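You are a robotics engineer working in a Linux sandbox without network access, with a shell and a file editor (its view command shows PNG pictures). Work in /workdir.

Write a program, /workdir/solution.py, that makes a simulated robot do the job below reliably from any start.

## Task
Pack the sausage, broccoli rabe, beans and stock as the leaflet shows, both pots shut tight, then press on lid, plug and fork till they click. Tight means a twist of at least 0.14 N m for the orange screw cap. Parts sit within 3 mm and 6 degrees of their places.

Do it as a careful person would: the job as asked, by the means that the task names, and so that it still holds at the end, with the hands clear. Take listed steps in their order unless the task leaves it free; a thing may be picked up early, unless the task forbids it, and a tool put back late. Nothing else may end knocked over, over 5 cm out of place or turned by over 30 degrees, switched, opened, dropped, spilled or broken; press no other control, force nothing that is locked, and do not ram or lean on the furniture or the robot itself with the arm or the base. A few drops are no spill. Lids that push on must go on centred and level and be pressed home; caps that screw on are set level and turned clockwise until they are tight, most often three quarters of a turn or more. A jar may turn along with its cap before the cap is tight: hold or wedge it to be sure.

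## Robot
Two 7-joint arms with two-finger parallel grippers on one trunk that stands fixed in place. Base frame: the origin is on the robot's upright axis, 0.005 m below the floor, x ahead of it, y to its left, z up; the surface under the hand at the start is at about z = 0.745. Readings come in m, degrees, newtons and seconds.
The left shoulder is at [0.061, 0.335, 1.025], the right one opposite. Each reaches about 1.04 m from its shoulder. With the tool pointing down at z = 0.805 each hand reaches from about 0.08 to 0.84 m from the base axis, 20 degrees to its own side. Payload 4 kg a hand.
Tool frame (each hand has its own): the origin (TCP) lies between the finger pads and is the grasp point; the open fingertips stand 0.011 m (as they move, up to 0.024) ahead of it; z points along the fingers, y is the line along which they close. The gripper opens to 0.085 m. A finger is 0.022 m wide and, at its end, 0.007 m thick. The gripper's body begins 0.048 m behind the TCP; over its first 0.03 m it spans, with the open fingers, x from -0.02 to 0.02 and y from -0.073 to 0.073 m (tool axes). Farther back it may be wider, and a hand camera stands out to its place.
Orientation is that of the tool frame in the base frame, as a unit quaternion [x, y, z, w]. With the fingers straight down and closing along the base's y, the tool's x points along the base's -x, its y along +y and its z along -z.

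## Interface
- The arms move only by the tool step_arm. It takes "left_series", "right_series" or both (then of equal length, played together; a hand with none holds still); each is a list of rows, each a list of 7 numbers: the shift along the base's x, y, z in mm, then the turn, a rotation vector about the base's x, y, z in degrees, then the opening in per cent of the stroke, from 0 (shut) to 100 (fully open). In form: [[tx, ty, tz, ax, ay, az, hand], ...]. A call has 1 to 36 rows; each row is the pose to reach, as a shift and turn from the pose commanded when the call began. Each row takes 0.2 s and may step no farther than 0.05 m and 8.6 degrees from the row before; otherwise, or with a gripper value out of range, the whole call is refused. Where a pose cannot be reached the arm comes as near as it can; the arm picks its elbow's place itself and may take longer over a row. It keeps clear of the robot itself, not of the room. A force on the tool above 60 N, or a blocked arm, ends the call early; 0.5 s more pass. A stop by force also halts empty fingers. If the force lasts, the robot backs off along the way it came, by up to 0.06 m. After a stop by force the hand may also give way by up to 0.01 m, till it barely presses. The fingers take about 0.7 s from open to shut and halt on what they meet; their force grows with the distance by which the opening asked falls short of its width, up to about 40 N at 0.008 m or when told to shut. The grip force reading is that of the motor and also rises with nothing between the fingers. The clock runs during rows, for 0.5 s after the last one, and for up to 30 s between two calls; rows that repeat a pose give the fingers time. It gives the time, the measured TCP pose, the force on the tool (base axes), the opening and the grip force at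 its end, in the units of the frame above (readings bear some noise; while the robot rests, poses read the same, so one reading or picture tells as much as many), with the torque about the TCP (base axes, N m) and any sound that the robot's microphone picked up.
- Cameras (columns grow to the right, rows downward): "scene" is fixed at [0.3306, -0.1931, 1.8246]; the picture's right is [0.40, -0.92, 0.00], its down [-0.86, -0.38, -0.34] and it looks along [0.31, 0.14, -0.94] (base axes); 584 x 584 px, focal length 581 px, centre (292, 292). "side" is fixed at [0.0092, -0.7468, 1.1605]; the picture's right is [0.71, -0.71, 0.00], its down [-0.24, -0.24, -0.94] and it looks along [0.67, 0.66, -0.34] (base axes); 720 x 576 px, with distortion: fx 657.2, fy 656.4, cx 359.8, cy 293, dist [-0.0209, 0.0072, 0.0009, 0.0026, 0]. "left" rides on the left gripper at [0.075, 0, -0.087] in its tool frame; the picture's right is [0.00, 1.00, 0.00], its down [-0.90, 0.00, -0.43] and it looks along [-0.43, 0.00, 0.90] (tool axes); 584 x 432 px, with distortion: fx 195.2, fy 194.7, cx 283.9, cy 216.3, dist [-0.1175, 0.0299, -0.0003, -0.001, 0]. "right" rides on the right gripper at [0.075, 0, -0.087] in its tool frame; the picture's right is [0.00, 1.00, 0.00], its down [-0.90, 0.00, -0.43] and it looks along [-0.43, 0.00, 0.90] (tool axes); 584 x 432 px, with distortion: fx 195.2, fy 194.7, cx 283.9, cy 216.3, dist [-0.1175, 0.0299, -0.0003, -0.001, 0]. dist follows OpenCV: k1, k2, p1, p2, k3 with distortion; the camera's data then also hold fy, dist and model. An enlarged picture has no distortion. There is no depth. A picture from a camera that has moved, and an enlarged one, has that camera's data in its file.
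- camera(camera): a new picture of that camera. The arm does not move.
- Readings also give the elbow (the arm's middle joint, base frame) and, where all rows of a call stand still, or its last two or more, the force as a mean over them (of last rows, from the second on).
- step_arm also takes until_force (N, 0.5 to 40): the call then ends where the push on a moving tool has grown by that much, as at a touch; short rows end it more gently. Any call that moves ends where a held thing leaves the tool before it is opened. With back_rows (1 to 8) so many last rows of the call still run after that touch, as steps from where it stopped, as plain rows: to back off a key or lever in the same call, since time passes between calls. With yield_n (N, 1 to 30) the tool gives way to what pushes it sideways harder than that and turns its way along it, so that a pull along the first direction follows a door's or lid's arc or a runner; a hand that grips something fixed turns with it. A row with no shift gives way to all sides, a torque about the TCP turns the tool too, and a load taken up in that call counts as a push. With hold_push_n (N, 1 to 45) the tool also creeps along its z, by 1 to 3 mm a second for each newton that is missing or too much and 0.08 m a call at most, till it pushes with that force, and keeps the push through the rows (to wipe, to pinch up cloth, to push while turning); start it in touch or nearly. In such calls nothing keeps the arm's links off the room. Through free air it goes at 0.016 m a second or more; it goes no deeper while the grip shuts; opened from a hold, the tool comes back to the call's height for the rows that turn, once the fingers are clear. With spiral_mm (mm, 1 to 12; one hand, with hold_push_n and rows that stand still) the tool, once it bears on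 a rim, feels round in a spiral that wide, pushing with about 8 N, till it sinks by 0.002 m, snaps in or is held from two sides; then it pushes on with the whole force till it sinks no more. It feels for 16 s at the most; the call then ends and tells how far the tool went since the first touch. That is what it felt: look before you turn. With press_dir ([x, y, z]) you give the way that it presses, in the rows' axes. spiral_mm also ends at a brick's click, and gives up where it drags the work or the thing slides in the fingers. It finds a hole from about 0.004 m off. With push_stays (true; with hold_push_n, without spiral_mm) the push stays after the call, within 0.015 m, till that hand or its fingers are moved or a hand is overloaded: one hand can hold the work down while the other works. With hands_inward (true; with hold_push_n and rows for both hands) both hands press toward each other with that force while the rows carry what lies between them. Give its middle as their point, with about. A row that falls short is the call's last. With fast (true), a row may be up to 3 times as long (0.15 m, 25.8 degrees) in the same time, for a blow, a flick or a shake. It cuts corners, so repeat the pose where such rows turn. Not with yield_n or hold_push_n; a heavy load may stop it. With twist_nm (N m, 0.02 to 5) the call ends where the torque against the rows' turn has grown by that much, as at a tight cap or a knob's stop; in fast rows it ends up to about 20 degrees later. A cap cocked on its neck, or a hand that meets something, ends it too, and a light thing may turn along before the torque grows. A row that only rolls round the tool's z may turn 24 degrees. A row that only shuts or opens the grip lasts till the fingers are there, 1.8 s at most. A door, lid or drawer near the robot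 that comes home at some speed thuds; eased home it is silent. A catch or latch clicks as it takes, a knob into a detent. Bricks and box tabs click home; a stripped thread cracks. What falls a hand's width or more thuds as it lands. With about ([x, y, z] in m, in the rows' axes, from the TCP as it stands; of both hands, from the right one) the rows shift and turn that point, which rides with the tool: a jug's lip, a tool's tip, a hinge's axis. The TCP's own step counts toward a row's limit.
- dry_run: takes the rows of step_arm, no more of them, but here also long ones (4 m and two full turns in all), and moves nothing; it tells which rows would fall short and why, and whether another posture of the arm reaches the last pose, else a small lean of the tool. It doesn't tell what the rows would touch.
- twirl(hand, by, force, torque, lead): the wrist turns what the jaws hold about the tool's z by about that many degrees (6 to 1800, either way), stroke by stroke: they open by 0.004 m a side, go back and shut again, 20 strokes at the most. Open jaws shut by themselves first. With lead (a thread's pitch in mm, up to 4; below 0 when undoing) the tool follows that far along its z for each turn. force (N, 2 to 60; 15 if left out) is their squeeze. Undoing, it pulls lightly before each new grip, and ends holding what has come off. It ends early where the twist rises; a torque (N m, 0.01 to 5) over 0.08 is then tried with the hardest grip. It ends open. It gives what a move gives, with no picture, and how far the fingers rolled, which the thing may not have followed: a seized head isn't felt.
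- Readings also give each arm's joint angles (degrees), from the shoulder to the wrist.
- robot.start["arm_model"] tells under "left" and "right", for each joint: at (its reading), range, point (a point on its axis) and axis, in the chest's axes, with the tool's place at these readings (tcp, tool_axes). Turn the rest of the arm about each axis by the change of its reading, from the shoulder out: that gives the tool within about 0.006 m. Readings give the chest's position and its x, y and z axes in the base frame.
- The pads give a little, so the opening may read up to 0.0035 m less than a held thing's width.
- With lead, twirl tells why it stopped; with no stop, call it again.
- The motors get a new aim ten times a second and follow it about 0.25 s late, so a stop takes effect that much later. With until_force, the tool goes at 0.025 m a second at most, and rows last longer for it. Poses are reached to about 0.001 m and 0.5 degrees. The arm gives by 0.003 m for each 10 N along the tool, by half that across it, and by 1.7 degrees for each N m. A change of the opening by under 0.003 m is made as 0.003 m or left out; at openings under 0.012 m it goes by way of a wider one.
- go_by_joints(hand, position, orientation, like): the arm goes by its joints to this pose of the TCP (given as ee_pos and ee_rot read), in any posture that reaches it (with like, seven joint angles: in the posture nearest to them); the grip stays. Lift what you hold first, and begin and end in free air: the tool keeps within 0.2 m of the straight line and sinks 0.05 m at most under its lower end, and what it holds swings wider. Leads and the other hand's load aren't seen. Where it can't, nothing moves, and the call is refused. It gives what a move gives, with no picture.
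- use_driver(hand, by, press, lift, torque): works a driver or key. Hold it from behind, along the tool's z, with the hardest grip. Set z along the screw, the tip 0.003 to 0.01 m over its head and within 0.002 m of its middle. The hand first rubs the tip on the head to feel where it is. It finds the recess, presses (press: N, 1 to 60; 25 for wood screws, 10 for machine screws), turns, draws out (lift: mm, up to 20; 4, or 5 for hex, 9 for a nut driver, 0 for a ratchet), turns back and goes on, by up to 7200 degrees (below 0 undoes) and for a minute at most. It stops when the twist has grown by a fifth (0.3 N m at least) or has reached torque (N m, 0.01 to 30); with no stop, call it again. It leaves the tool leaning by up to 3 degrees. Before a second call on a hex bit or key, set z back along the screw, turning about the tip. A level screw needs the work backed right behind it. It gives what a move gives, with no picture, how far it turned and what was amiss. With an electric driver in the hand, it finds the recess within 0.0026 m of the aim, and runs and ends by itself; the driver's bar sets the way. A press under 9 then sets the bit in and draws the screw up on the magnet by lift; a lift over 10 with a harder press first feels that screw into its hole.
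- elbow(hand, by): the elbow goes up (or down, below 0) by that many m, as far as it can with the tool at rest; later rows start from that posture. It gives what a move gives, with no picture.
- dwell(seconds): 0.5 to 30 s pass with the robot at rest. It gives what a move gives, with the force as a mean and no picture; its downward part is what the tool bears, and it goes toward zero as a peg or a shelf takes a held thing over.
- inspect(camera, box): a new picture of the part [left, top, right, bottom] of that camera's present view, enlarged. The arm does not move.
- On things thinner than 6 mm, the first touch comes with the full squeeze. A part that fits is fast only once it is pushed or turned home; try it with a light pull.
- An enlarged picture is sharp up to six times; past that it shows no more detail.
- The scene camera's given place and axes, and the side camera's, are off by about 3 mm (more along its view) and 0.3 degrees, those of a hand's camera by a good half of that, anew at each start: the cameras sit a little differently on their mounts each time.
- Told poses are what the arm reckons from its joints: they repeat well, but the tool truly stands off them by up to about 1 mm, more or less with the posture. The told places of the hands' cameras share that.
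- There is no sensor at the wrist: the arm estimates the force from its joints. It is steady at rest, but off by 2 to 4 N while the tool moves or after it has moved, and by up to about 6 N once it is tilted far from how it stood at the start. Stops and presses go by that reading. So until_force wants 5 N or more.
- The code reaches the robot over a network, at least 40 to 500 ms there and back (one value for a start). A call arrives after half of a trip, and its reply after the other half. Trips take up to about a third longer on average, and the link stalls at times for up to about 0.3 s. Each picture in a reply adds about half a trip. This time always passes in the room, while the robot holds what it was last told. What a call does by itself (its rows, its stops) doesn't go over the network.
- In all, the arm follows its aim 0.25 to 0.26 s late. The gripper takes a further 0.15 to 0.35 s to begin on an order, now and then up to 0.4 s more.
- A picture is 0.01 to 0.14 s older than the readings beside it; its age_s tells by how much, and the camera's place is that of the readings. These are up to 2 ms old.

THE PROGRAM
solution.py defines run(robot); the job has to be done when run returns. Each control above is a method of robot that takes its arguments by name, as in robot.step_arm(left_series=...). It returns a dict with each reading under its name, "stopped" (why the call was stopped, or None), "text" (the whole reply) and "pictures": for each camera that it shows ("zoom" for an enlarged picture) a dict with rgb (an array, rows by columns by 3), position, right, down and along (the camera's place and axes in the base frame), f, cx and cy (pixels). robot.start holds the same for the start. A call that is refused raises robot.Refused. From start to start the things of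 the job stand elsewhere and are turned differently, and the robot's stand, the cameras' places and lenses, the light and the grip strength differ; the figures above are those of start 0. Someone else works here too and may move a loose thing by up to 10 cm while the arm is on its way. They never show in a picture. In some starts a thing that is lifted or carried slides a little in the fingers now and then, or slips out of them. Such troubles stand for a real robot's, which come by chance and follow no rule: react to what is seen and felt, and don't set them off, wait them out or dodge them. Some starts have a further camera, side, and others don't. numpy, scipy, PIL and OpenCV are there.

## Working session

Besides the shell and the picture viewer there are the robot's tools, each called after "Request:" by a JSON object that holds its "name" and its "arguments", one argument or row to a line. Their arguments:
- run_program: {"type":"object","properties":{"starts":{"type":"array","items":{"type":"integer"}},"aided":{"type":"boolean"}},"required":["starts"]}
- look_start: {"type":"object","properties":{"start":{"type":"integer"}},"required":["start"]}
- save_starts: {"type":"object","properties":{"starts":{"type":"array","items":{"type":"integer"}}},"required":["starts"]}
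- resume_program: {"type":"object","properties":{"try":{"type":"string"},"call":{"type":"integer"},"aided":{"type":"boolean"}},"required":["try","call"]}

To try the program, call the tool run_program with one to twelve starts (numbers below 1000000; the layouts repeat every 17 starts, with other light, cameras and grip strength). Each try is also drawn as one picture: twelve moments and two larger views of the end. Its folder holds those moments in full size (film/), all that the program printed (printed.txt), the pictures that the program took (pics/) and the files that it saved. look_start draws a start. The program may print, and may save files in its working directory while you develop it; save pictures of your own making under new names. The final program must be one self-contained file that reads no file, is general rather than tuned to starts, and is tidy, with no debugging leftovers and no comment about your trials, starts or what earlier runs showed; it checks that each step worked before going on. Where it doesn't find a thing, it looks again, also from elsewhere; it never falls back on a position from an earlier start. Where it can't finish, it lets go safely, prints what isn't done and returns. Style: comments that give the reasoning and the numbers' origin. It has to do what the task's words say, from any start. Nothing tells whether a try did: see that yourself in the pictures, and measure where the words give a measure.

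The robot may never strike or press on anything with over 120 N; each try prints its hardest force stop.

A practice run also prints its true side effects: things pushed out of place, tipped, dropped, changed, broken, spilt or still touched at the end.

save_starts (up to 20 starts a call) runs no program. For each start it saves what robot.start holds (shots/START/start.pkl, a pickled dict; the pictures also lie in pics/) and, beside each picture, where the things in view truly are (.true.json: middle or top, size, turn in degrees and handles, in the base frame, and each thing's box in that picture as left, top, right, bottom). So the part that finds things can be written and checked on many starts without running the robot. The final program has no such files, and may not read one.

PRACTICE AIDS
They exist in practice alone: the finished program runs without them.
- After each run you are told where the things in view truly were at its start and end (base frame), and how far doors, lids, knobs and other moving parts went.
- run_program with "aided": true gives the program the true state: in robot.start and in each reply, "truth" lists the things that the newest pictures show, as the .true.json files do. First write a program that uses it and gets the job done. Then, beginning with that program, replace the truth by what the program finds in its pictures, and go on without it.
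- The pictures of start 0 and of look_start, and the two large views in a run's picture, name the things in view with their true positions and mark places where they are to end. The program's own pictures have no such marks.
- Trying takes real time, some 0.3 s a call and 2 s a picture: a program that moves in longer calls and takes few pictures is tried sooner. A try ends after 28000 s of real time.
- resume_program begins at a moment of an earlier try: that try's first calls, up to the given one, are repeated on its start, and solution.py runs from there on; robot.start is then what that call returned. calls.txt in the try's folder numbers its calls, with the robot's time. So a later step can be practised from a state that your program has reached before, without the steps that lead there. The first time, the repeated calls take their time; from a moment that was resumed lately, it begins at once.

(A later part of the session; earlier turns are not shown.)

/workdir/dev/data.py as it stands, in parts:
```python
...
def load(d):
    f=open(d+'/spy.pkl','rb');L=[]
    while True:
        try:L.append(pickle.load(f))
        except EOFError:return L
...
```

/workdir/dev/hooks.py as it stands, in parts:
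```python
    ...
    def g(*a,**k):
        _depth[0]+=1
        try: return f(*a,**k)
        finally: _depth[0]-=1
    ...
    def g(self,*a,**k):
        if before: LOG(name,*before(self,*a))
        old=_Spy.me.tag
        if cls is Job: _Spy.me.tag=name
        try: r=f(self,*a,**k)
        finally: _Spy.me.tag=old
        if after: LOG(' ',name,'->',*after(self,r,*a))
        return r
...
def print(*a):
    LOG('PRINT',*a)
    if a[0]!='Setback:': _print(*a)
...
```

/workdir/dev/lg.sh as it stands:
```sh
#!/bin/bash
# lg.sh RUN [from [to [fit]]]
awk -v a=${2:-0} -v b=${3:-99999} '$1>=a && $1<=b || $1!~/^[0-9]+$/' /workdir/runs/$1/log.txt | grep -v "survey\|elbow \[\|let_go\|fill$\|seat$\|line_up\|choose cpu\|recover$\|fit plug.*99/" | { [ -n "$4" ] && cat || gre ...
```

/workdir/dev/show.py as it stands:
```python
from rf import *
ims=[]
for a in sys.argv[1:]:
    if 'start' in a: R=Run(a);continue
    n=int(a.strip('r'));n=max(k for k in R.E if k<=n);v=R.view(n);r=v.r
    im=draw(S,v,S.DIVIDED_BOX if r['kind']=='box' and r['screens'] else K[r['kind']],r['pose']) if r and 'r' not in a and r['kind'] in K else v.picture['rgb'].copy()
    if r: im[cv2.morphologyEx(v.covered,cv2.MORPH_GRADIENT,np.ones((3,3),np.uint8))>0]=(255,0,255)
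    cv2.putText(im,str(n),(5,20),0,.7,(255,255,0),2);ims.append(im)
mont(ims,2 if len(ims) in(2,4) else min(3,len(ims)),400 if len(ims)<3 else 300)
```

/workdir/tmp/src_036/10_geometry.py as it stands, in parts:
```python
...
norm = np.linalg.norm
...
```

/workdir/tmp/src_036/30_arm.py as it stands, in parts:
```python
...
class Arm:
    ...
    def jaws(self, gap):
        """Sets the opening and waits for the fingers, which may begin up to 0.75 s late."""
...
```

```bash
cd /workdir/dev; export OMP_NUM_THREADS=1; ./lg.sh 036_start12 120 282 | cut -c1-200; echo ...; ./lg.sh 036_start12 500 900 | cut -c1-200 | grep -v 'lower -> True' | head -80
```

```text
 131 lower -> True [0.5 0.4 2.4 -0.3 0.2 -0.1] F [-1.3 2.4 5.5] gap 4.0
 135 check -> 0.04 [-0.1 0 0 0 0 -0.1]
 135 pick ===== divider left cost 1.84 [-24.5 395.2 796.9 0 0 -64.4] [-21.9 608.1 796.1 0 0 32.5]
 150 lower -> True [0.1 0.2 -0.5 0.1 -0.1 -0.1] F [0.5 1.4 1.4] gap 31.9
 152 lower -> True [-0.1 0.2 0 0.1 -0.1 -0.1] F [0.4 1.6 1.6] gap 31.9
 154 pick -> gap 4.0 F 37.3 cost 1.88 [-24.5 393.4 797.2 0 0 -64.7] drop 0
 166 lower -> False [0.1 0.3 3.6 -0.3 0.2 0.1] F [-0.3 1.4 0.6] gap 4.0
 171 check -> 0.05 [0.2 0 0 0 0 0.1]
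 171 pick ===== broccoli rabe right cost 2.12 [10.4 415.8 779.6 0 0 4.0] [42.1 680.3 783.4 0 0 13.5]
 191 pick -> REPLAN
 191 examine broccoli rabe [465.4 -254.9 742.0]
 199 examine -> broccoli rabe z -0.16 err [0.6 -0.1 0.5] tilt 0/0
 199 pick ===== broccoli rabe right cost 2.13 [10.5 412.5 779.5 0 0 4.5] [42.1 680.3 783.4 0 0 13.5]
 213 lower -> True [0.3 0.2 0.6 -0.3 0 -0.2] F [0.2 -1.1 -0.3] gap 62.4
 215 lower -> True [0.4 0.2 0.5 -0.3 0 -0.2] F [0.7 -0.8 -0.3] gap 62.4
 218 pick -> gap 36.0 F 6.6 cost 2.13 [10.5 412.7 780.0 0 0 4.5] drop 0
 222 PRINT Setback: the right arm was stopped: DROP 10
 226 peek
 237 examine broccoli rabe [543.1 -112.8 741.6]
 247 examine -> broccoli rabe z 11.57 err [0.6 0.3 0.2] tilt 0/0
 247 pick ===== broccoli rabe left cost 1.3 [-42.2 655.1 791.2 0 0 -3.1] [-19.2 590.6 783.4 0 0 -15.2]
 276 lower -> True [-0.2 -0.3 -0.1 0 0.1 0.2] F [1.3 -0.1 0.9] gap 61.9
 278 lower -> True [0.5 0.4 -0.3 0 0.1 0.2] F [0.5 0.6 1.1] gap 61.9
 281 pick -> gap 37.2 F 6.0 cost 1.29 [-42.3 654.7 790.7 0 0 -3.0] drop 0
...
 500 pick -> gap 34.3 F 24.5 cost 0.31 [-44.1 431.3 798.8 0 0 1.5] drop 0
 511 lower -> False [0.6 -0.4 4.5 -0.3 -0.1 -0.2] F [0.7 2.0 1.6] gap 34.3
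 515 check -> 0.14 [0 -0.4 -0.2 0 0 -0.2]
 515 pick ===== bean pot left cost 1.6 [-42.4 551.2 786.8 0 0 -3.6] [-22.8 661.4 790.7 0 0 -26.6]
 531 pick -> gap 50.4 F 22.2 cost 1.76 [-42.6 550.0 787.2 0 0 -5.5] drop 0
 542 lower -> False [0.2 -0.3 3.3 0 0 0.2] F [0.1 0.1 1.1] gap 50.4
 546 check -> 0.18 [0.5 -0.2 0.2 0 0 0]
 546 pick ===== orange cap left cost 0.26 [-51.8 530.4 767.0 0 0 -6.8] [-27.1 594.6 804.3 0 0 -7.4]
 563 pick -> gap 42.0 F 39.1 cost 0.42 [-52.1 529.0 767.2 0 0 -8.6] drop 0
 563 seat ('chick' [89.0 -44.0 26.0] 89.0) ('orang' [194.0 -271.0 8.0] 21.0)
 567 PRINT Setback: the left arm was stopped: DROP 6
 571 peek
 596 examine orange cap [408.9 -76.0 741.5]
 608 examine -> orange cap z -0.39 err [0.9 0.1 -0.2] tilt 0/0
 608 pick ===== orange cap left cost 0.25 [-49.3 535.2 766.8 0 0 -6.5] [-27.1 594.6 804.3 0 0 -7.4]
 644 pick -> gap 41.5 F 40.2 cost 0.27 [-49.4 535.8 767.2 -0.1 0 -6.2] drop 0
 644 seat ('chick' [89.0 -44.0 26.0] 89.0) ('orang' [187.0 -246.0 8.0] 18.0)
 653 lower -> False [0.3 -0.2 6.4 0 0.1 0.2] F [0.3 0.3 3.1] gap 41.5
 660 check -> 0.18 [0 0.5 3.8 -0.1 -0.5 0.6]
 660 tighten ('chick' [88.0 -43.0 26.0] 49.0) ('orang' [88.0 -43.0 49.0] 0)
 672 lower -> False [-0.1 0 12.3 0.2 0.2 -0.3] F [0.2 2.3 1.3] gap 18.4
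 672 touch -> 0.25 [('chick' [88.0 -43.0 26.0] 49.0) ('orang' [88.0 -43.0 49.0] 0)]
 688 lower -> False [-0.2 0.5 10.8 -0.3 -0.1 -0.1] F [1.4 1.3 1.3] gap 18.4
 688 touch -> -1.2 [('chick' [89.0 -43.0 26.0] 46.0) ('orang' [89.0 -43.0 48.0] -147.0)]
 704 lower -> False [0.1 -0.1 10.9 0.1 -0.2 0] F [0.2 1.5 1.5] gap 18.4
 704 touch -> -1.1 [('chick' [90.0 -43.0 26.0] 44.0) ('orang' [90.0 -43.0 47.0] 67.0)]
 720 lower -> False [0.3 -0.5 10.7 0 0.1 -0.1] F [-0.2 1.2 1.3] gap 18.4
 720 touch -> -1.3 [('chick' [89.0 -44.0 26.0] 34.0) ('orang' [89.0 -44.0 46.0] -80.0)]
 724 #392 step_arm ['stopped in row 4 (left hand): the torque grew by the amount asked']
 730 lower -> False [0.2 0.3 11.8 0.2 -0.1 0.3] F [0.6 0.9 2.2] gap 18.4
 730 touch -> -0.2 [('chick' [88.0 -44.0 26.0] 37.0) ('orang' [88.0 -44.0 45.0] -94.0)]
 736 #400 step_arm ['stopped in row 4 (left hand): the held thing left the tool']
 743 tighten -> ('chick' [89.0 -44.0 26.0] -4.0) ('orang' [89.0 -44.0 45.0] -143.0)
 743 pick ===== green lid left cost 2.91 [-51.9 631.3 764.4 0 0 49.3] [-22.8 660.9 794.4 0 0 -26.6]
 759 pick -> gap 57.6 F 25.0 cost 3.0 [-52.1 629.7 764.5 0 0 47.4] drop 0
 763 PRINT Setback: the left arm was stopped: DROP 7
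 766 peek
 792 examine green lid [417.6 -161.4 741.7]
 804 examine -> green lid z 14.6 err [0.1 -0.1 -0.3] tilt 31/30
 804 pick ===== green lid left cost 2.34 [-53.3 600.0 775.9 -29.9 -6.2 -48.4] [-22.8 660.9 794.4 0 0 -26.6]
 838 pick -> gap 57.6 F 24.6 cost 2.4 [-53.4 600.1 775.9 -30.4 -6.1 -48.6] drop 0
 850 lower -> False [0.2 0 13.2 -0.1 0.2 -0.3] F [0.5 0.4 0.8] gap 57.6
 850 push 18 804.4
 853 push -> 801.3 [0.1 1.2 1.0]
 857 lower -> False [-0.2 -0.6 10.1 -0.1 -0.4 0.2] F [0.9 -0.6 -0.4] gap 57.6
 857 push 18 801.0
 860 push -> 796.6 [-0.3 -0.5 1.1]
 864 check -> 0.52 [-1.2 -0.9 -0.7 -2.1 0.8 0.6]
 864 press_home
 873 lower -> False [0.7 0 13.1 0.1 0.3 -0.1] F [0.9 1.5 0.5] gap 0
 873 touch -> 1.09
 873 press 32 811.7
 876 #475 step_arm ['heard: snap']
 879 lower -> False [-0.7 0.7 12.1 0.2 -0.2 -0.1] F [1.2 -0.3 1.2] gap 0
 879 touch -> 0.09
 893 PRINT Not done (stop): box lid plug fork
 893 PRINT JUDGE 16 sau sau brocc[2.5 -0.8 0] y0 t0 sau brocc[1.6 1.2 0] y0 t0 box plu for
 893 cpu 60.27
```

```bash
cd /workdir; printf 'def run(robot):\n    pass\n' > solution.py
```

```text
(no output)
```

Request:
{"name": "resume_program", "arguments": {
  "try": "036_start12",
  "call": 226,
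  "aided": true
}}

```text
start 12: the program ran to its end; ended at 410 s after 0 calls; force stops 0; side effects: none; picture: runs/037_start12/film.png
truly, at the start (base frame, m): supper box middle [0.614, 0.155, 0.769], turned -79.0 degrees; divider middle [0.419, 0.167, 0.769], turned 1.0 degrees; divider middle [0.459, 0.167, 0.769], turned 1.0 degrees; browned sausage middle [0.406, -0.189, 0.754], turned -85.0 degrees; broccoli rabe bundle middle [0.465, -0.255, 0.755], turned -178.0 degrees; browned sausage middle [0.732, -0.039, 0.754], turned -83.0 degrees; broccoli rabe bundle middle [0.652, -0.223, 0.767], turned 25.0 degrees; browned sausage middle [0.578, -0.016, 0.754], turned -167.0 degrees; broccoli rabe bundle middle [0.797, -0.185, 0.755], turned -125.0 degrees; white bean pot middle [0.465, -0.042, 0.759], turned 155.0 degrees; chicken stock pot middle [0.369, 0.03, 0.763], turned 81.0 degrees; green pot lid middle [0.447, -0.167, 0.749], turned -72.0 degrees; orange screw cap middle [0.385, -0.087, 0.749], turned 21.0 degrees; box lid middle [0.552, 0.442, 0.758], turned -2.0 degrees; vent plug middle [0.347, 0.214, 0.751], turned 151.0 degrees; travel fork middle [0.358, 0.445, 0.748], turned -80.0 degrees
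truly, at the end (base frame, m): supper box middle [0.614, 0.155, 0.769], turned -79.0 degrees; divider middle [0.624, 0.103, 0.768], turned 101.0 degrees; divider middle [0.611, 0.169, 0.768], turned 101.0 degrees; browned sausage middle [0.406, -0.189, 0.754], turned -85.0 degrees; broccoli rabe bundle middle [0.617, 0.136, 0.759], turned -164.0 degrees; browned sausage middle [0.732, -0.039, 0.754], turned -83.0 degrees; broccoli rabe bundle middle [0.564, 0.124, 0.759], turned 67.0 degrees; browned sausage middle [0.578, -0.016, 0.754], turned -167.0 degrees; broccoli rabe bundle middle [0.797, -0.185, 0.755], turned -125.0 degrees; white bean pot middle [0.465, -0.042, 0.759], turned 155.0 degrees; chicken stock pot middle [0.369, 0.03, 0.763], turned 81.0 degrees; green pot lid middle [0.447, -0.167, 0.749], turned -72.0 degrees; orange screw cap middle [0.385, -0.087, 0.749], turned 21.0 degrees; box lid middle [0.552, 0.442, 0.758], turned -2.0 degrees; vent plug middle [0.347, 0.214, 0.751], turned 151.0 degrees; travel fork middle [0.358, 0.445, 0.748], turned -80.0 degrees
```

Request:
{"name": "resume_program", "arguments": {
  "try": "036_start12",
  "call": 235,
  "aided": true
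}}

```text
start 12: the program ran to its end; ended at 424 s after 0 calls; force stops 0; side effects: sb rabe2 broken; picture: runs/038_start12/film.png
truly, at the start (base frame, m): supper box middle [0.614, 0.155, 0.769], turned -79.0 degrees; divider middle [0.419, 0.167, 0.769], turned 1.0 degrees; divider middle [0.459, 0.167, 0.769], turned 1.0 degrees; browned sausage middle [0.406, -0.189, 0.754], turned -85.0 degrees; broccoli rabe bundle middle [0.465, -0.255, 0.755], turned -178.0 degrees; browned sausage middle [0.732, -0.039, 0.754], turned -83.0 degrees; broccoli rabe bundle middle [0.652, -0.223, 0.767], turned 25.0 degrees; browned sausage middle [0.578, -0.016, 0.754], turned -167.0 degrees; broccoli rabe bundle middle [0.797, -0.185, 0.755], turned -125.0 degrees; white bean pot middle [0.465, -0.042, 0.759], turned 155.0 degrees; chicken stock pot middle [0.369, 0.03, 0.763], turned 81.0 degrees; green pot lid middle [0.447, -0.167, 0.749], turned -72.0 degrees; orange screw cap middle [0.385, -0.087, 0.749], turned 21.0 degrees; box lid middle [0.552, 0.442, 0.758], turned -2.0 degrees; vent plug middle [0.347, 0.214, 0.751], turned 151.0 degrees; travel fork middle [0.358, 0.445, 0.748], turned -80.0 degrees
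truly, at the end (base frame, m): supper box middle [0.614, 0.155, 0.769], turned -79.0 degrees; divider middle [0.624, 0.103, 0.768], turned 101.0 degrees; divider middle [0.611, 0.169, 0.768], turned 101.0 degrees; browned sausage middle [0.406, -0.189, 0.754], turned -85.0 degrees; broccoli rabe bundle middle [0.617, 0.136, 0.759], turned -164.0 degrees; browned sausage middle [0.732, -0.039, 0.754], turned -83.0 degrees; broccoli rabe bundle middle [0.564, 0.124, 0.759], turned 67.0 degrees; browned sausage middle [0.578, -0.016, 0.754], turned -167.0 degrees; broccoli rabe bundle middle [0.797, -0.185, 0.755], turned -125.0 degrees; white bean pot middle [0.465, -0.042, 0.759], turned 155.0 degrees; chicken stock pot middle [0.369, 0.03, 0.763], turned 81.0 degrees; green pot lid middle [0.447, -0.167, 0.749], turned -72.0 degrees; orange screw cap middle [0.385, -0.087, 0.749], turned 21.0 degrees; box lid middle [0.552, 0.442, 0.758], turned -2.0 degrees; vent plug middle [0.347, 0.214, 0.751], turned 151.0 degrees; travel fork middle [0.358, 0.445, 0.748], turned -80.0 degrees
```

```bash
cd /workdir/dev; export OMP_NUM_THREADS=1; cat > _t2.py <<'E'
import pickle,sys,numpy as np,glob,os
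from scipy.spatial.transform import Rotation as R
out=[]
for d in sorted(glob.glob('../runs/03[0-6]_*')+glob.glob('../runs/02[7-9]_*')):
    if not os.path.exists(d+'/spy.pkl'):continue
    f=open(d+'/spy.pkl','rb');E=[]
    while True:
        try:E.append(pickle.load(f))
        except Exception:break
    truth=None;prev={'left':85,'right':85}
    seq=None
    for e in E:
        if e.get('truth'):
            T=[t for t in e['truth'] if 'broccoli' in t['name']]
            if T:truth=T
        if e['name']!='step_arm':continue
        for s in('left','right'):
            rows=e['args'].get(s+'_series')
            if not rows:continue
            c=round(rows[-1][6]*.85,1);r=e['reading']
            still=np.abs(np.array(rows)[:,:6]).max()<1e-6
            if c==35.0 and prev[s]>43 and still:
                p=np.array(r[s+'_ee_pos']);M=R.from_quat(r[s+'_ee_rot']).as_matrix()
                t=min(truth,key=lambda t:np.linalg.norm(np.array(t['middle'])-p))
                off=M.T@(np.array(t['middle'])-p)*1000
                seq=dict(run=d[8:],n=e['n'],off=off.round(1),tilt=round(np.degrees(np.arccos(-M[2,2]))),rel=round((np.degrees(np.arctan2(M[1,1],M[0,1]))-t.get('turn',t.get('turn_deg',0)))%180),steps=[],keys=list(t));out.append(seq)
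            if seq is not None and still and c<=42.1: seq['steps'].append((c,round(r[s+'_finger_gap']*1000,1),r[s+'_gripper_force'],'L' if 'left the tool' in e['text'] else ''))
            else: seq=None
            prev[s]=c
print(len(out),out[0]['keys'])
pickle.dump(out,open('/tmp/bg.pkl','wb'))
for s in out:
    if len(s['steps'])>5 or any(x[3] for x in s['steps']):print(s['run'],s['n'],s['off'],s['tilt'],s['rel'],[x for x in s['steps'] if x[0]<40])
E
python _t2.py | cut -c1-260 | head -70; python show.py 036_start12 221 225
```

```text
Traceback (most recent call last):
  File "/workdir/dev/_t2.py", line 24, in <module>
    t=min(truth,key=lambda t:np.linalg.norm(np.array(t['middle'])-p))
  File "/workdir/dev/_t2.py", line 24, in <lambda>
    t=min(truth,key=lambda t:np.linalg.norm(np.array(t['middle'])-p))
                                                     ~^^^^^^^^^^
KeyError: 'middle'
```

View /tmp/s.png

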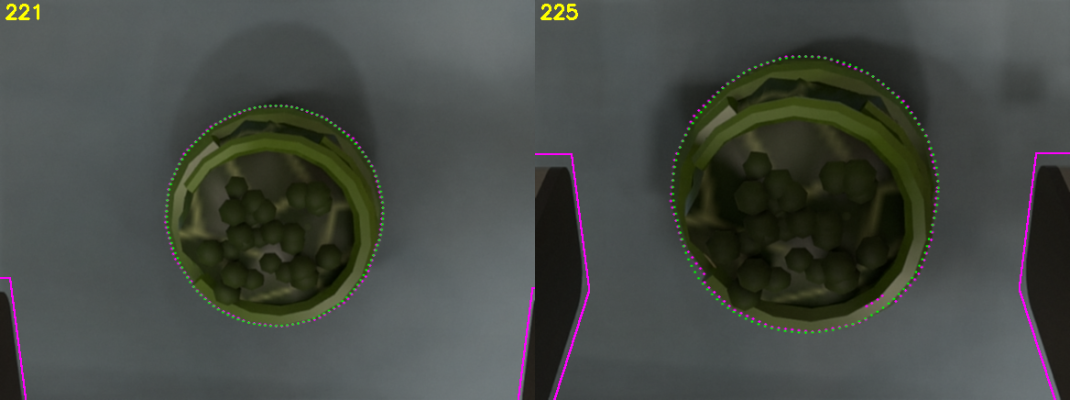

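```bash
cd /workdir/dev; export OMP_NUM_THREADS=1; python - <<'E'
import pickle
f=open('../runs/036_start12/spy.pkl','rb')
while True:
    e=pickle.load(f)
    if e.get('truth'):
        print([t for t in e['truth'] if 'broc' in t['name']][0]);break
E
```

```text
{'name': 'broccoli rabe bundle', 'centre': [0.465, -0.255, 0.755], 'size': [0.04, 0.04, 0.028], 'yaw': -178.0, 'tilt': 0, 'foot_top_z': [0.741, 0.769]}
```

```bash
cd /workdir/dev; export OMP_NUM_THREADS=1; sed -i "s/t\['middle'\]/t['centre']/g; s/t.get('turn',t.get('turn_deg',0))/t['yaw']/" _t2.py; python _t2.py | cut -c1-250 | head -70
```

```text
/workdir/dev/_t2.py:26: RuntimeWarning: invalid value encountered in arccos
  seq=dict(run=d[8:],n=e['n'],off=off.round(1),tilt=round(np.degrees(np.arccos(-M[2,2]))),rel=round((np.degrees(np.arctan2(M[1,1],M[0,1]))-t['yaw'])%180),steps=[],keys=list(t));out.append(seq)
Traceback (most recent call last):
  File "/workdir/dev/_t2.py", line 26, in <module>
    seq=dict(run=d[8:],n=e['n'],off=off.round(1),tilt=round(np.degrees(np.arccos(-M[2,2]))),rel=round((np.degrees(np.arctan2(M[1,1],M[0,1]))-t['yaw'])%180),steps=[],keys=list(t));out.append(seq)
                                                      ~~~~~^^^^^^^^^^^^^^^^^^^^^^^^^^^^^^^^
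ValueError: cannot convert float NaN to integer
```

```bash
cd /workdir/dev; export OMP_NUM_THREADS=1; sed -i "s/np.arccos(-M\[2,2\])/np.arccos(min(1,-M[2,2]))/" _t2.py; python _t2.py | cut -c1-250 | head -70
```

```text
444 ['name', 'centre', 'size', 'yaw', 'tilt', 'foot_top_z']
027_start200 246 [-5.3 -0.4 26. ] 30 5 [(35.0, 34.8, 36.5, 'L'), (35.0, 44.4, 0.1, 'L'), (35.0, 36.7, 3.7, ''), (35.0, 36.7, 4.4, ''), (33.8, 36.3, 6.1, ''), (33.8, 36.3, 6.2, '')]
027_start202 175 [ 0.3  0.2 24.5] 0 131 [(35.0, 36.5, 3.6, 'L'), (35.0, 36.1, 3.0, ''), (33.8, 35.7, 5.8, ''), (33.8, 35.7, 5.7, '')]
027_start202 215 [ 0.5  0.4 23.5] 0 133 [(35.0, 37.6, 0.2, 'L'), (35.0, 36.1, 3.7, ''), (35.0, 36.1, 3.2, ''), (33.8, 35.7, 6.4, ''), (33.8, 35.7, 5.9, '')]
027_start202 245 [-1.  -1.1 24. ] 10 74 [(35.0, 38.4, 1.5, 'L'), (35.0, 35.3, 0.9, ''), (33.8, 36.5, 0.1, 'L'), (33.8, 33.8, 2.1, ''), (32.6, 35.7, 0.0, 'L'), (32.6, 33.4, 3.0, ''), (32.6, 33.4, 3.2, '')]
027_start202 278 [-1.6  0.7 25.2] 10 169 [(35.0, 35.3, 0.6, 'L'), (33.8, 37.6, 0.0, 'L'), (33.8, 34.6, 2.8, ''), (32.6, 34.6, 4.8, ''), (32.6, 34.6, 5.3, '')]
027_start202 320 [ 0.9 -0.3 22.2] 0 29 [(35.0, 36.9, 6.3, ''), (35.0, 36.1, 9.9, 'L'), (35.0, 37.2, 5.3, 'L'), (35.0, 36.5, 4.3, ''), (35.0, 36.5, 4.2, ''), (33.8, 36.1, 7.5, ''), (33.8, 36.1, 7.3, '')]
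027_start205 279 [ 0.1 -0.  23.8] 0 165 [(35.0, 36.4, 9.1, 'L'), (35.0, 36.4, 4.4, ''), (33.8, 36.0, 9.0, ''), (33.8, 36.0, 9.0, '')]
027_start205 329 [-3.3  0.3 25.5] 10 61 [(35.0, 44.0, 1.3, 'L'), (35.0, 36.8, 4.7, ''), (35.0, 36.8, 4.6, ''), (33.8, 36.4, 10.5, ''), (33.8, 36.4, 10.8, '')]
027_start206 230 [-0.6  0.2 24.7] 0 141 [(35.0, 36.3, 11.2, ''), (35.0, 45.2, 0.2, ''), (35.0, 37.1, 6.7, 'L'), (35.0, 36.7, 4.5, ''), (33.8, 36.3, 10.4, ''), (33.8, 36.3, 10.5, '')]
027_start209 229 [-4.3  0.6 27.7] 20 7 [(35.0, 37.6, 0.1, 'L'), (35.0, 36.0, 3.7, ''), (35.0, 36.0, 3.8, ''), (33.8, 35.6, 5.7, ''), (33.8, 35.6, 5.6, '')]
027_start210 194 [-0.1 -0.6 24.5] 0 75 [(35.0, 36.5, 2.2, 'L'), (35.0, 35.1, 0.3, 'L'), (33.8, 36.0, 8.4, ''), (33.8, 36.0, 8.6, '')]
027_start211 301 [-3.4 -0.5 27.2] 10 89 [(35.0, 44.4, 0.0, 'L'), (35.0, 36.7, 5.0, ''), (35.0, 36.7, 5.3, '')]
030_start1 258 [-3.3 -0.9 25.7] 20 151 [(35.0, 43.6, 1.2, 'L'), (35.0, 36.0, 1.2, ''), (35.0, 36.0, 1.6, ''), (33.8, 35.6, 4.7, ''), (33.8, 35.6, 4.9, '')]
030_start1 291 [-8.5 -1.9 33.4] 20 27 [(35.0, 35.2, 0.0, ''), (33.8, 34.4, 0.0, ''), (32.6, 32.4, 0.0, ''), (31.4, 31.2, 0.0, '')]
030_start1 374 [-3.5 -0.3 25.5] 5 151 [(35.0, 36.8, 6.5, 'L'), (35.0, 36.4, 5.4, '')]
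030_start1 428 [17.7 14.6 98.3] 11 44 [(35.0, 34.8, 0.1, ''), (33.8, 33.6, 0.1, ''), (32.6, 32.0, 0.1, ''), (31.4, 31.2, 0.1, '')]
030_start16 213 [-5.6  0.3 25.8] 20 20 [(35.0, 34.8, 31.8, 'L'), (35.0, 36.5, 2.8, ''), (35.0, 36.5, 2.9, ''), (33.8, 35.5, 7.5, ''), (33.8, 35.5, 8.0, '')]
030_start5 266 [-5.   0.5 26.8] 20 18 [(35.0, 35.8, 1.6, ''), (33.8, 35.5, 5.1, ''), (33.8, 35.5, 4.5, ''), (32.6, 35.5, 5.4, ''), (32.6, 35.5, 5.8, '')]
030_start7 299 [-2.5 -0.  27.3] 10 91 [(35.0, 45.2, 0.0, 'L'), (35.0, 35.2, 25.2, ''), (35.0, 35.2, 24.7, '')]
031_start1 114 [-4.  -0.4 25.7] 20 151 [(35.0, 38.4, 0.0, 'L'), (35.0, 35.6, 2.5, ''), (33.8, 44.0, 0.2, 'L'), (33.8, 33.2, 31.5, ''), (33.8, 36.4, 1.1, 'L'), (33.8, 34.8, 1.5, ''), (33.8, 34.8, 1.9, ''), (32.6, 34.4, 4.8, ''), (32.6, 34.4, 5.1, '')]
031_start1 163 [-3.8  0.  15.1] 20 4 [(35.0, 41.6, 1.4, 'L'), (35.0, 36.4, 3.4, ''), (35.0, 36.4, 3.1, ''), (33.8, 36.0, 5.7, ''), (33.8, 36.0, 5.3, '')]
031_start1 184 [-8.3 -1.7 33.1] 20 25 [(35.0, 34.8, 0.0, ''), (33.8, 34.0, 0.1, ''), (32.6, 32.8, 0.1, ''), (31.4, 32.0, 0.1, '')]
031_start1 318 [-2.6  0.1 18.3] 20 4 [(35.0, 38.4, 0.0, 'L'), (35.0, 36.0, 2.5, ''), (35.0, 36.0, 1.4, ''), (33.8, 35.6, 4.4, ''), (33.8, 35.6, 4.8, '')]
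031_start1 395 [-5.6 -0.2 26.2] 20 135 [(35.0, 35.2, 0.1, ''), (33.8, 34.4, 0.3, ''), (32.6, 33.6, 4.0, ''), (32.6, 33.6, 3.4, ''), (31.4, 33.6, 5.6, ''), (31.4, 33.6, 6.4, '')]
031_start16 117 [-0.8 -0.3 25. ] 0 70 [(35.0, 40.5, 2.3, 'L'), (35.0, 36.5, 5.4, ''), (35.0, 36.5, 5.3, '')]
031_start16 154 [-0.6  0.6 25. ] 0 136 [(35.0, 36.5, 4.0, 'L'), (35.0, 35.9, 3.8, ''), (35.0, 35.9, 3.5, ''), (33.8, 34.4, 34.9, ''), (33.8, 35.5, 5.4, ''), (33.8, 35.5, 5.3, '')]
031_start16 185 [-5.5 -0.2 26.8] 20 20 [(35.0, 37.6, 0.1, 'L'), (35.0, 35.9, 2.8, ''), (33.8, 35.5, 6.2, ''), (33.8, 35.5, 5.6, '')]
031_start16 219 [-5.9 -0.3 25.4] 20 128 [(35.0, 43.5, 1.2, 'L'), (35.0, 35.9, 4.0, ''), (35.0, 35.9, 4.4, ''), (33.8, 35.9, 5.8, ''), (33.8, 35.9, 6.0, '')]
031_start16 250 [-8.4  0.8 27.6] 30 73 [(35.0, 37.6, 0.1, 'L'), (35.0, 35.9, 4.5, ''), (35.0, 35.9, 3.8, ''), (33.8, 35.9, 6.1, ''), (33.8, 35.9, 6.4, '')]
031_start16 289 [-2.7 -0.4 25.9] 10 45 [(35.0, 36.9, 5.3, 'L'), (35.0, 45.2, 0.0, 'L'), (35.0, 36.9, 4.2, 'L'), (35.0, 36.5, 4.1, ''), (35.0, 36.5, 5.4, '')]
031_start3 306 [-3.5  1.7 17.6] 20 37 [(35.0, 35.6, 2.0, ''), (33.8, 33.9, 0.1, 'L'), (32.6, 33.6, 2.6, ''), (32.6, 33.6, 3.0, ''), (31.4, 33.3, 5.3, ''), (31.4, 33.3, 5.1, '')]
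031_start4 179 [-4.2  0.2 24.4] 20 50 [(35.0, 40.8, 2.0, 'L'), (35.0, 36.9, 3.5, ''), (35.0, 36.9, 3.2, ''), (33.8, 36.4, 6.6, ''), (33.8, 36.4, 6.7, '')]
031_start5 182 [-4.2 -0.  26. ] 20 18 [(35.0, 35.8, 2.1, ''), (33.8, 35.5, 4.2, ''), (33.8, 35.8, 4.0, ''), (32.6, 35.5, 6.6, ''), (32.6, 35.5, 7.0, '')]
032_start301 227 [ 0.2  0.9 24.5] 0 30 [(35.0, 37.2, 8.9, 'L'), (35.0, 36.8, 5.1, '')]
032_start301 278 [-3.  -0.5 26. ] 10 48 [(35.0, 35.6, 2.0, 'L'), (33.8, 35.2, 5.0, ''), (33.8, 35.2, 5.5, '')]
032_start301 300 [ 0.3  0.7 24.1] 0 154 [(35.0, 36.4, 4.7, ''), (35.0, 38.0, 0.1, 'L'), (35.0, 36.4, 4.3, ''), (35.0, 36.4, 3.6, ''), (33.8, 35.6, 6.6, ''), (33.8, 35.6, 5.9, '')]
032_start302 275 [-6.4 -1.7 26.7] 30 164 [(35.0, 35.7, 0.3, 'L'), (33.8, 35.1, 5.3, ''), (33.8, 35.1, 4.4, ''), (32.6, 34.8, 9.7, ''), (32.6, 34.8, 9.5, '')]
032_start303 219 [-3.8  0.4 26.5] 10 118 [(35.0, 36.7, 4.0, 'L'), (35.0, 40.0, 1.7, 'L'), (35.0, 36.7, 4.7, ''), (35.0, 36.7, 5.0, '')]
032_start306 240 [-1.2  0.1 24.8] 10 20 [(35.0, 34.7, 6.9, ''), (35.0, 36.3, 2.7, 'L'), (35.0, 36.3, 2.8, ''), (33.8, 43.3, 0.0, ''), (33.8, 34.7, 13.4, ''), (33.8, 35.9, 14.4, 'L'), (33.8, 35.5, 5.2, '')]
032_start307 231 [-8.7 -0.7 32.5] 20 26 [(35.0, 34.7, 0.0, ''), (33.8, 33.6, 0.1, ''), (32.6, 32.8, 0.1, ''), (31.4, 31.6, 0.0, '')]
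032_start307 318 [-0.7 -0.3 24.6] 0 132 [(35.0, 36.1, 0.2, ''), (35.0, 43.7, 1.3, 'L'), (35.0, 36.7, 5.5, ''), (35.0, 36.7, 5.8, '')]
034_start312 209 [ 0.3  0.1 23.9] 0 73 [(35.0, 36.8, 5.0, 'L'), (35.0, 36.8, 4.7, '')]
034_start316 304 [-3.9 -0.2 27.1] 20 114 [(35.0, 35.6, 0.3, 'L'), (33.8, 36.0, 5.0, ''), (33.8, 36.0, 5.2, '')]
034_start318 201 [-0.4  0.2 25.5] 0 101 [(35.0, 37.6, 0.0, 'L'), (35.0, 36.0, 4.0, ''), (35.0, 36.0, 3.9, ''), (33.8, 35.5, 6.3, ''), (33.8, 35.5, 6.3, '')]
034_start318 252 [-2.2 -1.  26.2] 10 50 [(35.0, 35.5, 7.3, 'L'), (35.0, 35.2, 5.1, '')]
034_start319 243 [-5.5 -0.1 26.7] 20 3 [(35.0, 37.1, 0.2, 'L'), (35.0, 36.0, 3.6, ''), (35.0, 36.0, 4.2, ''), (33.8, 36.0, 5.6, ''), (33.8, 36.0, 5.3, '')]
034_start322 219 [-4.7 -0.  25.7] 20 20 [(35.0, 42.8, 1.4, 'L'), (35.0, 36.0, 2.7, ''), (35.0, 36.0, 2.8, ''), (33.8, 35.6, 5.6, ''), (33.8, 35.6, 4.9, '')]
035_start322 214 [-3.2  0.1 26.5] 20 21 [(35.0, 37.2, 0.0, 'L'), (35.0, 35.6, 3.5, ''), (35.0, 35.6, 3.3, ''), (33.8, 35.6, 5.8, ''), (33.8, 35.6, 6.3, '')]
035_start324 332 [-3.6 -0.7 24.6] 5 152 [(35.0, 34.7, 2.5, 'L'), (33.8, 36.0, 8.9, ''), (33.8, 36.0, 9.1, '')]
036_start12 227 [-2.8 -0.2 26.3] 10 50 [(35.0, 37.6, 0.0, 'L'), (35.0, 35.2, 0.8, ''), (33.8, 36.4, 2.1, 'L'), (33.8, 34.3, 1.6, ''), (32.6, 34.0, 4.7, ''), (32.6, 34.0, 4.2, ''), (31.4, 33.6, 8.6, ''), (31.4, 33.6, 8.8, '')]
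036_start5 144 [-5.2  0.2 26.7] 20 14 [(35.0, 35.8, 2.3, ''), (33.8, 35.5, 4.5, ''), (33.8, 35.5, 4.2, ''), (32.6, 35.2, 7.3, ''), (32.6, 35.2, 7.4, '')]
036_start5 180 [-2.5  0.3 26.7] 10 168 [(35.0, 35.8, 3.0, ''), (35.0, 35.8, 2.9, ''), (33.8, 35.8, 5.1, ''), (33.8, 35.8, 4.6, ''), (32.6, 35.5, 7.8, ''), (32.6, 35.5, 7.0, '')]
036_start7 179 [-2.6  0.5 27.2] 10 92 [(35.0, 35.2, 25.3, ''), (35.0, 36.8, 4.7, 'L'), (35.0, 36.8, 4.4, ''), (33.8, 36.4, 8.3, ''), (33.8, 36.4, 8.4, '')]
```

```bash
cd /workdir/dev; export OMP_NUM_THREADS=1; cat > _t3.py <<'E'
import pickle,sys,numpy as np,glob,os,collections
out=[]
for d in sorted(glob.glob('../runs/03[0-6]_*')+glob.glob('../runs/02[7-9]_*')):
    if not os.path.exists(d+'/spy.pkl'):continue
    f=open(d+'/spy.pkl','rb');E=[]
    while True:
        try:E.append(pickle.load(f))
        except Exception:break
    prev={'left':85,'right':85};seq=None;t0=0
    for e in E:
        t1=e['reading']['time_s'];dt=t1-t0;t0=t1
        if e['name']!='step_arm':continue
        for s in('left','right'):
            rows=e['args'].get(s+'_series')
            if not rows:continue
            c=round(rows[-1][6]*.85,1);r=e['reading']
            still=np.abs(np.array(rows)[:,:6]).max()<1e-6
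            if c!=prev[s]: seq=dict(run=d[8:],n=e['n'],frm=prev[s],c=c,side=s,steps=[]);out.append(seq)
            if seq is not None and still: seq['steps'].append((round(r[s+'_finger_gap']*1000,1),r[s+'_gripper_force'],round(dt,1),'L' if 'left the tool' in e['text'] else ''))
            else: seq=None
            prev[s]=c
pickle.dump(out,open('/tmp/jaws.pkl','wb'))
C=collections.defaultdict(lambda:[0,0,0])
for s in out:
    if not s['steps']:continue
    k=(s['c'],'close' if s['c']<s['frm'] else 'open');g=[x[0] for x in s['steps']]
    C[k][0]+=1;C[k][1]+=any(x[3] for x in s['steps']);C[k][2]+=any((b-a)*np.sign(s['frm']-s['c'])>1.2 for a,b in zip(g,g[1:]))
for k in sorted(C):
    if C[k][0]>25:print(k,C[k])
E
python _t3.py
```

```text
(0.0, 'close') [813, 0, 0]
(12.0, 'open') [210, 0, 0]
(18.0, 'close') [54, 0, 0]
(20.0, 'close') [34, 0, 0]
(20.0, 'open') [114, 0, 0]
(22.0, 'close') [211, 0, 0]
(22.0, 'open') [77, 0, 0]
(27.0, 'close') [132, 0, 0]
(27.0, 'open') [78, 0, 0]
(29.0, 'close') [74, 0, 0]
(29.0, 'open') [191, 0, 0]
(30.0, 'close') [45, 1, 1]
(32.0, 'open') [206, 0, 0]
(33.8, 'close') [153, 6, 1]
(35.0, 'close') [444, 43, 9]
(37.0, 'close') [139, 0, 0]
(37.0, 'open') [53, 0, 0]
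(40.0, 'open') [120, 0, 0]
(41.0, 'open') [62, 0, 0]
(42.0, 'open') [523, 0, 0]
(46.0, 'close') [76, 0, 0]
(46.0, 'open') [55, 0, 0]
(48.0, 'close') [64, 0, 0]
(48.0, 'open') [150, 0, 0]
(49.0, 'open') [176, 0, 0]
(51.0, 'close') [26, 0, 0]
(52.0, 'close') [92, 0, 0]
(52.0, 'open') [33, 0, 0]
(55.0, 'open') [62, 0, 0]
(58.0, 'open') [59, 0, 0]
(60.0, 'close') [210, 0, 0]
(60.0, 'open') [196, 0, 0]
(61.0, 'open') [142, 0, 0]
(61.5, 'close') [152, 0, 0]
(61.5, 'open') [227, 0, 0]
(62.0, 'open') [313, 0, 0]
(65.5, 'close') [31, 0, 0]
(65.5, 'open') [56, 0, 0]
(66.0, 'open') [75, 0, 0]
(74.0, 'open') [57, 0, 0]
(75.0, 'open') [69, 0, 0]
(81.0, 'open') [59, 0, 0]
(85.0, 'open') [557, 0, 0]
```

```bash
cd /workdir/dev; export OMP_NUM_THREADS=1; cat > _t4.py <<'E'
import pickle,numpy as np,collections
import matplotlib
E
python _t4.py 2>&1 | tail -1; cat > _t4.py <<'E'
import pickle,numpy as np,collections,cv2
out=[s for s in pickle.load(open('/tmp/bg.pkl','rb')) if np.abs(s['off'][:2]).max()<10 and 21<s['off'][2]<30]
im=np.full((700,1200,3),255,np.uint8)
C=collections.defaultdict(lambda:[0,0])
for s in out:
    L=any(x[3] for x in s['steps']);fin=[x for x in s['steps'] if x[0]<40][-1];w=fin[1]+fin[2]*0.12
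    C[s['tilt']][0]+=1;C[s['tilt']][1]+=L
    col=(0,0,255) if L else {0:(0,0,0),10:(255,0,0)}.get(s['tilt'],(0,160,0))
    cv2.circle(im,(int(20+s['rel']*6),int(680-(w-32)*90)),4 if L else 2,col,-1)
for g in range(32,40):cv2.putText(im,str(g),(1150,680-(g-32)*90),0,.5,(0,0,0))
for a in range(0,181,30):cv2.putText(im,str(a),(20+a*6,695),0,.5,(0,0,0))
cv2.imwrite('/tmp/s.png',im);print(dict(C))
Z=collections.defaultdict(lambda:[0,0])
for s in out:
    if s['tilt']==0:
        k=round(s['off'][2]);Z[k][0]+=1;Z[k][1]+=any(x[3] for x in s['steps'])
print(sorted(Z.items()))
R=collections.defaultdict(lambda:[0,0])
for s in out:
    k=int(s['run'].split('start')[1]);R[k][0]+=1;R[k][1]+=any(x[3] for x in s['steps'])
print(sorted(R.items()))
E
python _t4.py; grep -n -B1 -A4 '^BUNDLE' ../src/20_parts.py
```

```text
ModuleNotFoundError: No module named 'matplotlib'
{20: [36, 11], 30: [15, 3], 0: [159, 13], 10: [64, 12], 45: [3, 0], 5: [7, 2], 6: [2, 0], 2: [4, 0], 17: [3, 0], 21: [1, 0], 101: [2, 0], 18: [1, 0], 100: [1, 0], 88: [2, 0], 89: [2, 0]}
[(21, [3, 0]), (22, [4, 1]), (23, [19, 0]), (24, [73, 7]), (25, [56, 4]), (26, [4, 1])]
[(0, [11, 0]), (1, [11, 3]), (2, [5, 0]), (3, [10, 0]), (4, [4, 1]), (5, [11, 0]), (6, [10, 0]), (7, [12, 2]), (8, [5, 0]), (9, [9, 0]), (10, [9, 0]), (11, [9, 0]), (12, [5, 1]), (14, [7, 0]), (15, [6, 0]), (16, [9, 7]), (200, [4, 1]), (201, [3, 0]), (202, [5, 5]), (203, [4, 0]), (204, [4, 0]), (205, [6, 2]), (206, [3, 1]), (208, [5, 0]), (209, [3, 1]), (210, [3, 1]), (211, [4, 1]), (299, [4, 0]), (300, [4, 0]), (301, [4, 3]), (302, [4, 1]), (303, [3, 1]), (304, [11, 0]), (305, [4, 0]), (306, [4, 1]), (307, [6, 1]), (308, [3, 0]), (309, [4, 0]), (310, [5, 0]), (311, [3, 0]), (312, [3, 1]), (313, [6, 0]), (314, [3, 0]), (315, [3, 0]), (316, [4, 1]), (317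, [4, 0]), (318, [4, 2]), (319, [4, 1]), (320, [6, 0]), (321, [4, 0]), (322, [8, 2]), (323, [4, 0]), (324, [5, 1]), (325, [4, 0]), (326, [4, 0])]
155-STEMS = ((18.7, 4.8), (19.9, 13.6), (17.6, 23.4))
156:BUNDLE = Kind("broccoli rabe", [Edge(LEAF, [rings(*STEMS)], "patch")],
157-              [drum(20, (0, 28))], rough=0.8, tips=(0, 0),
158-              whole=[Edge(LEAF, [rings((13, 0), *STEMS, (11, 28))], "patch")])
159-# The pots are clear: what shows is their filling, and the bean pot's rim as a faint line.
160-BEANS = Kind("bean pot",
```

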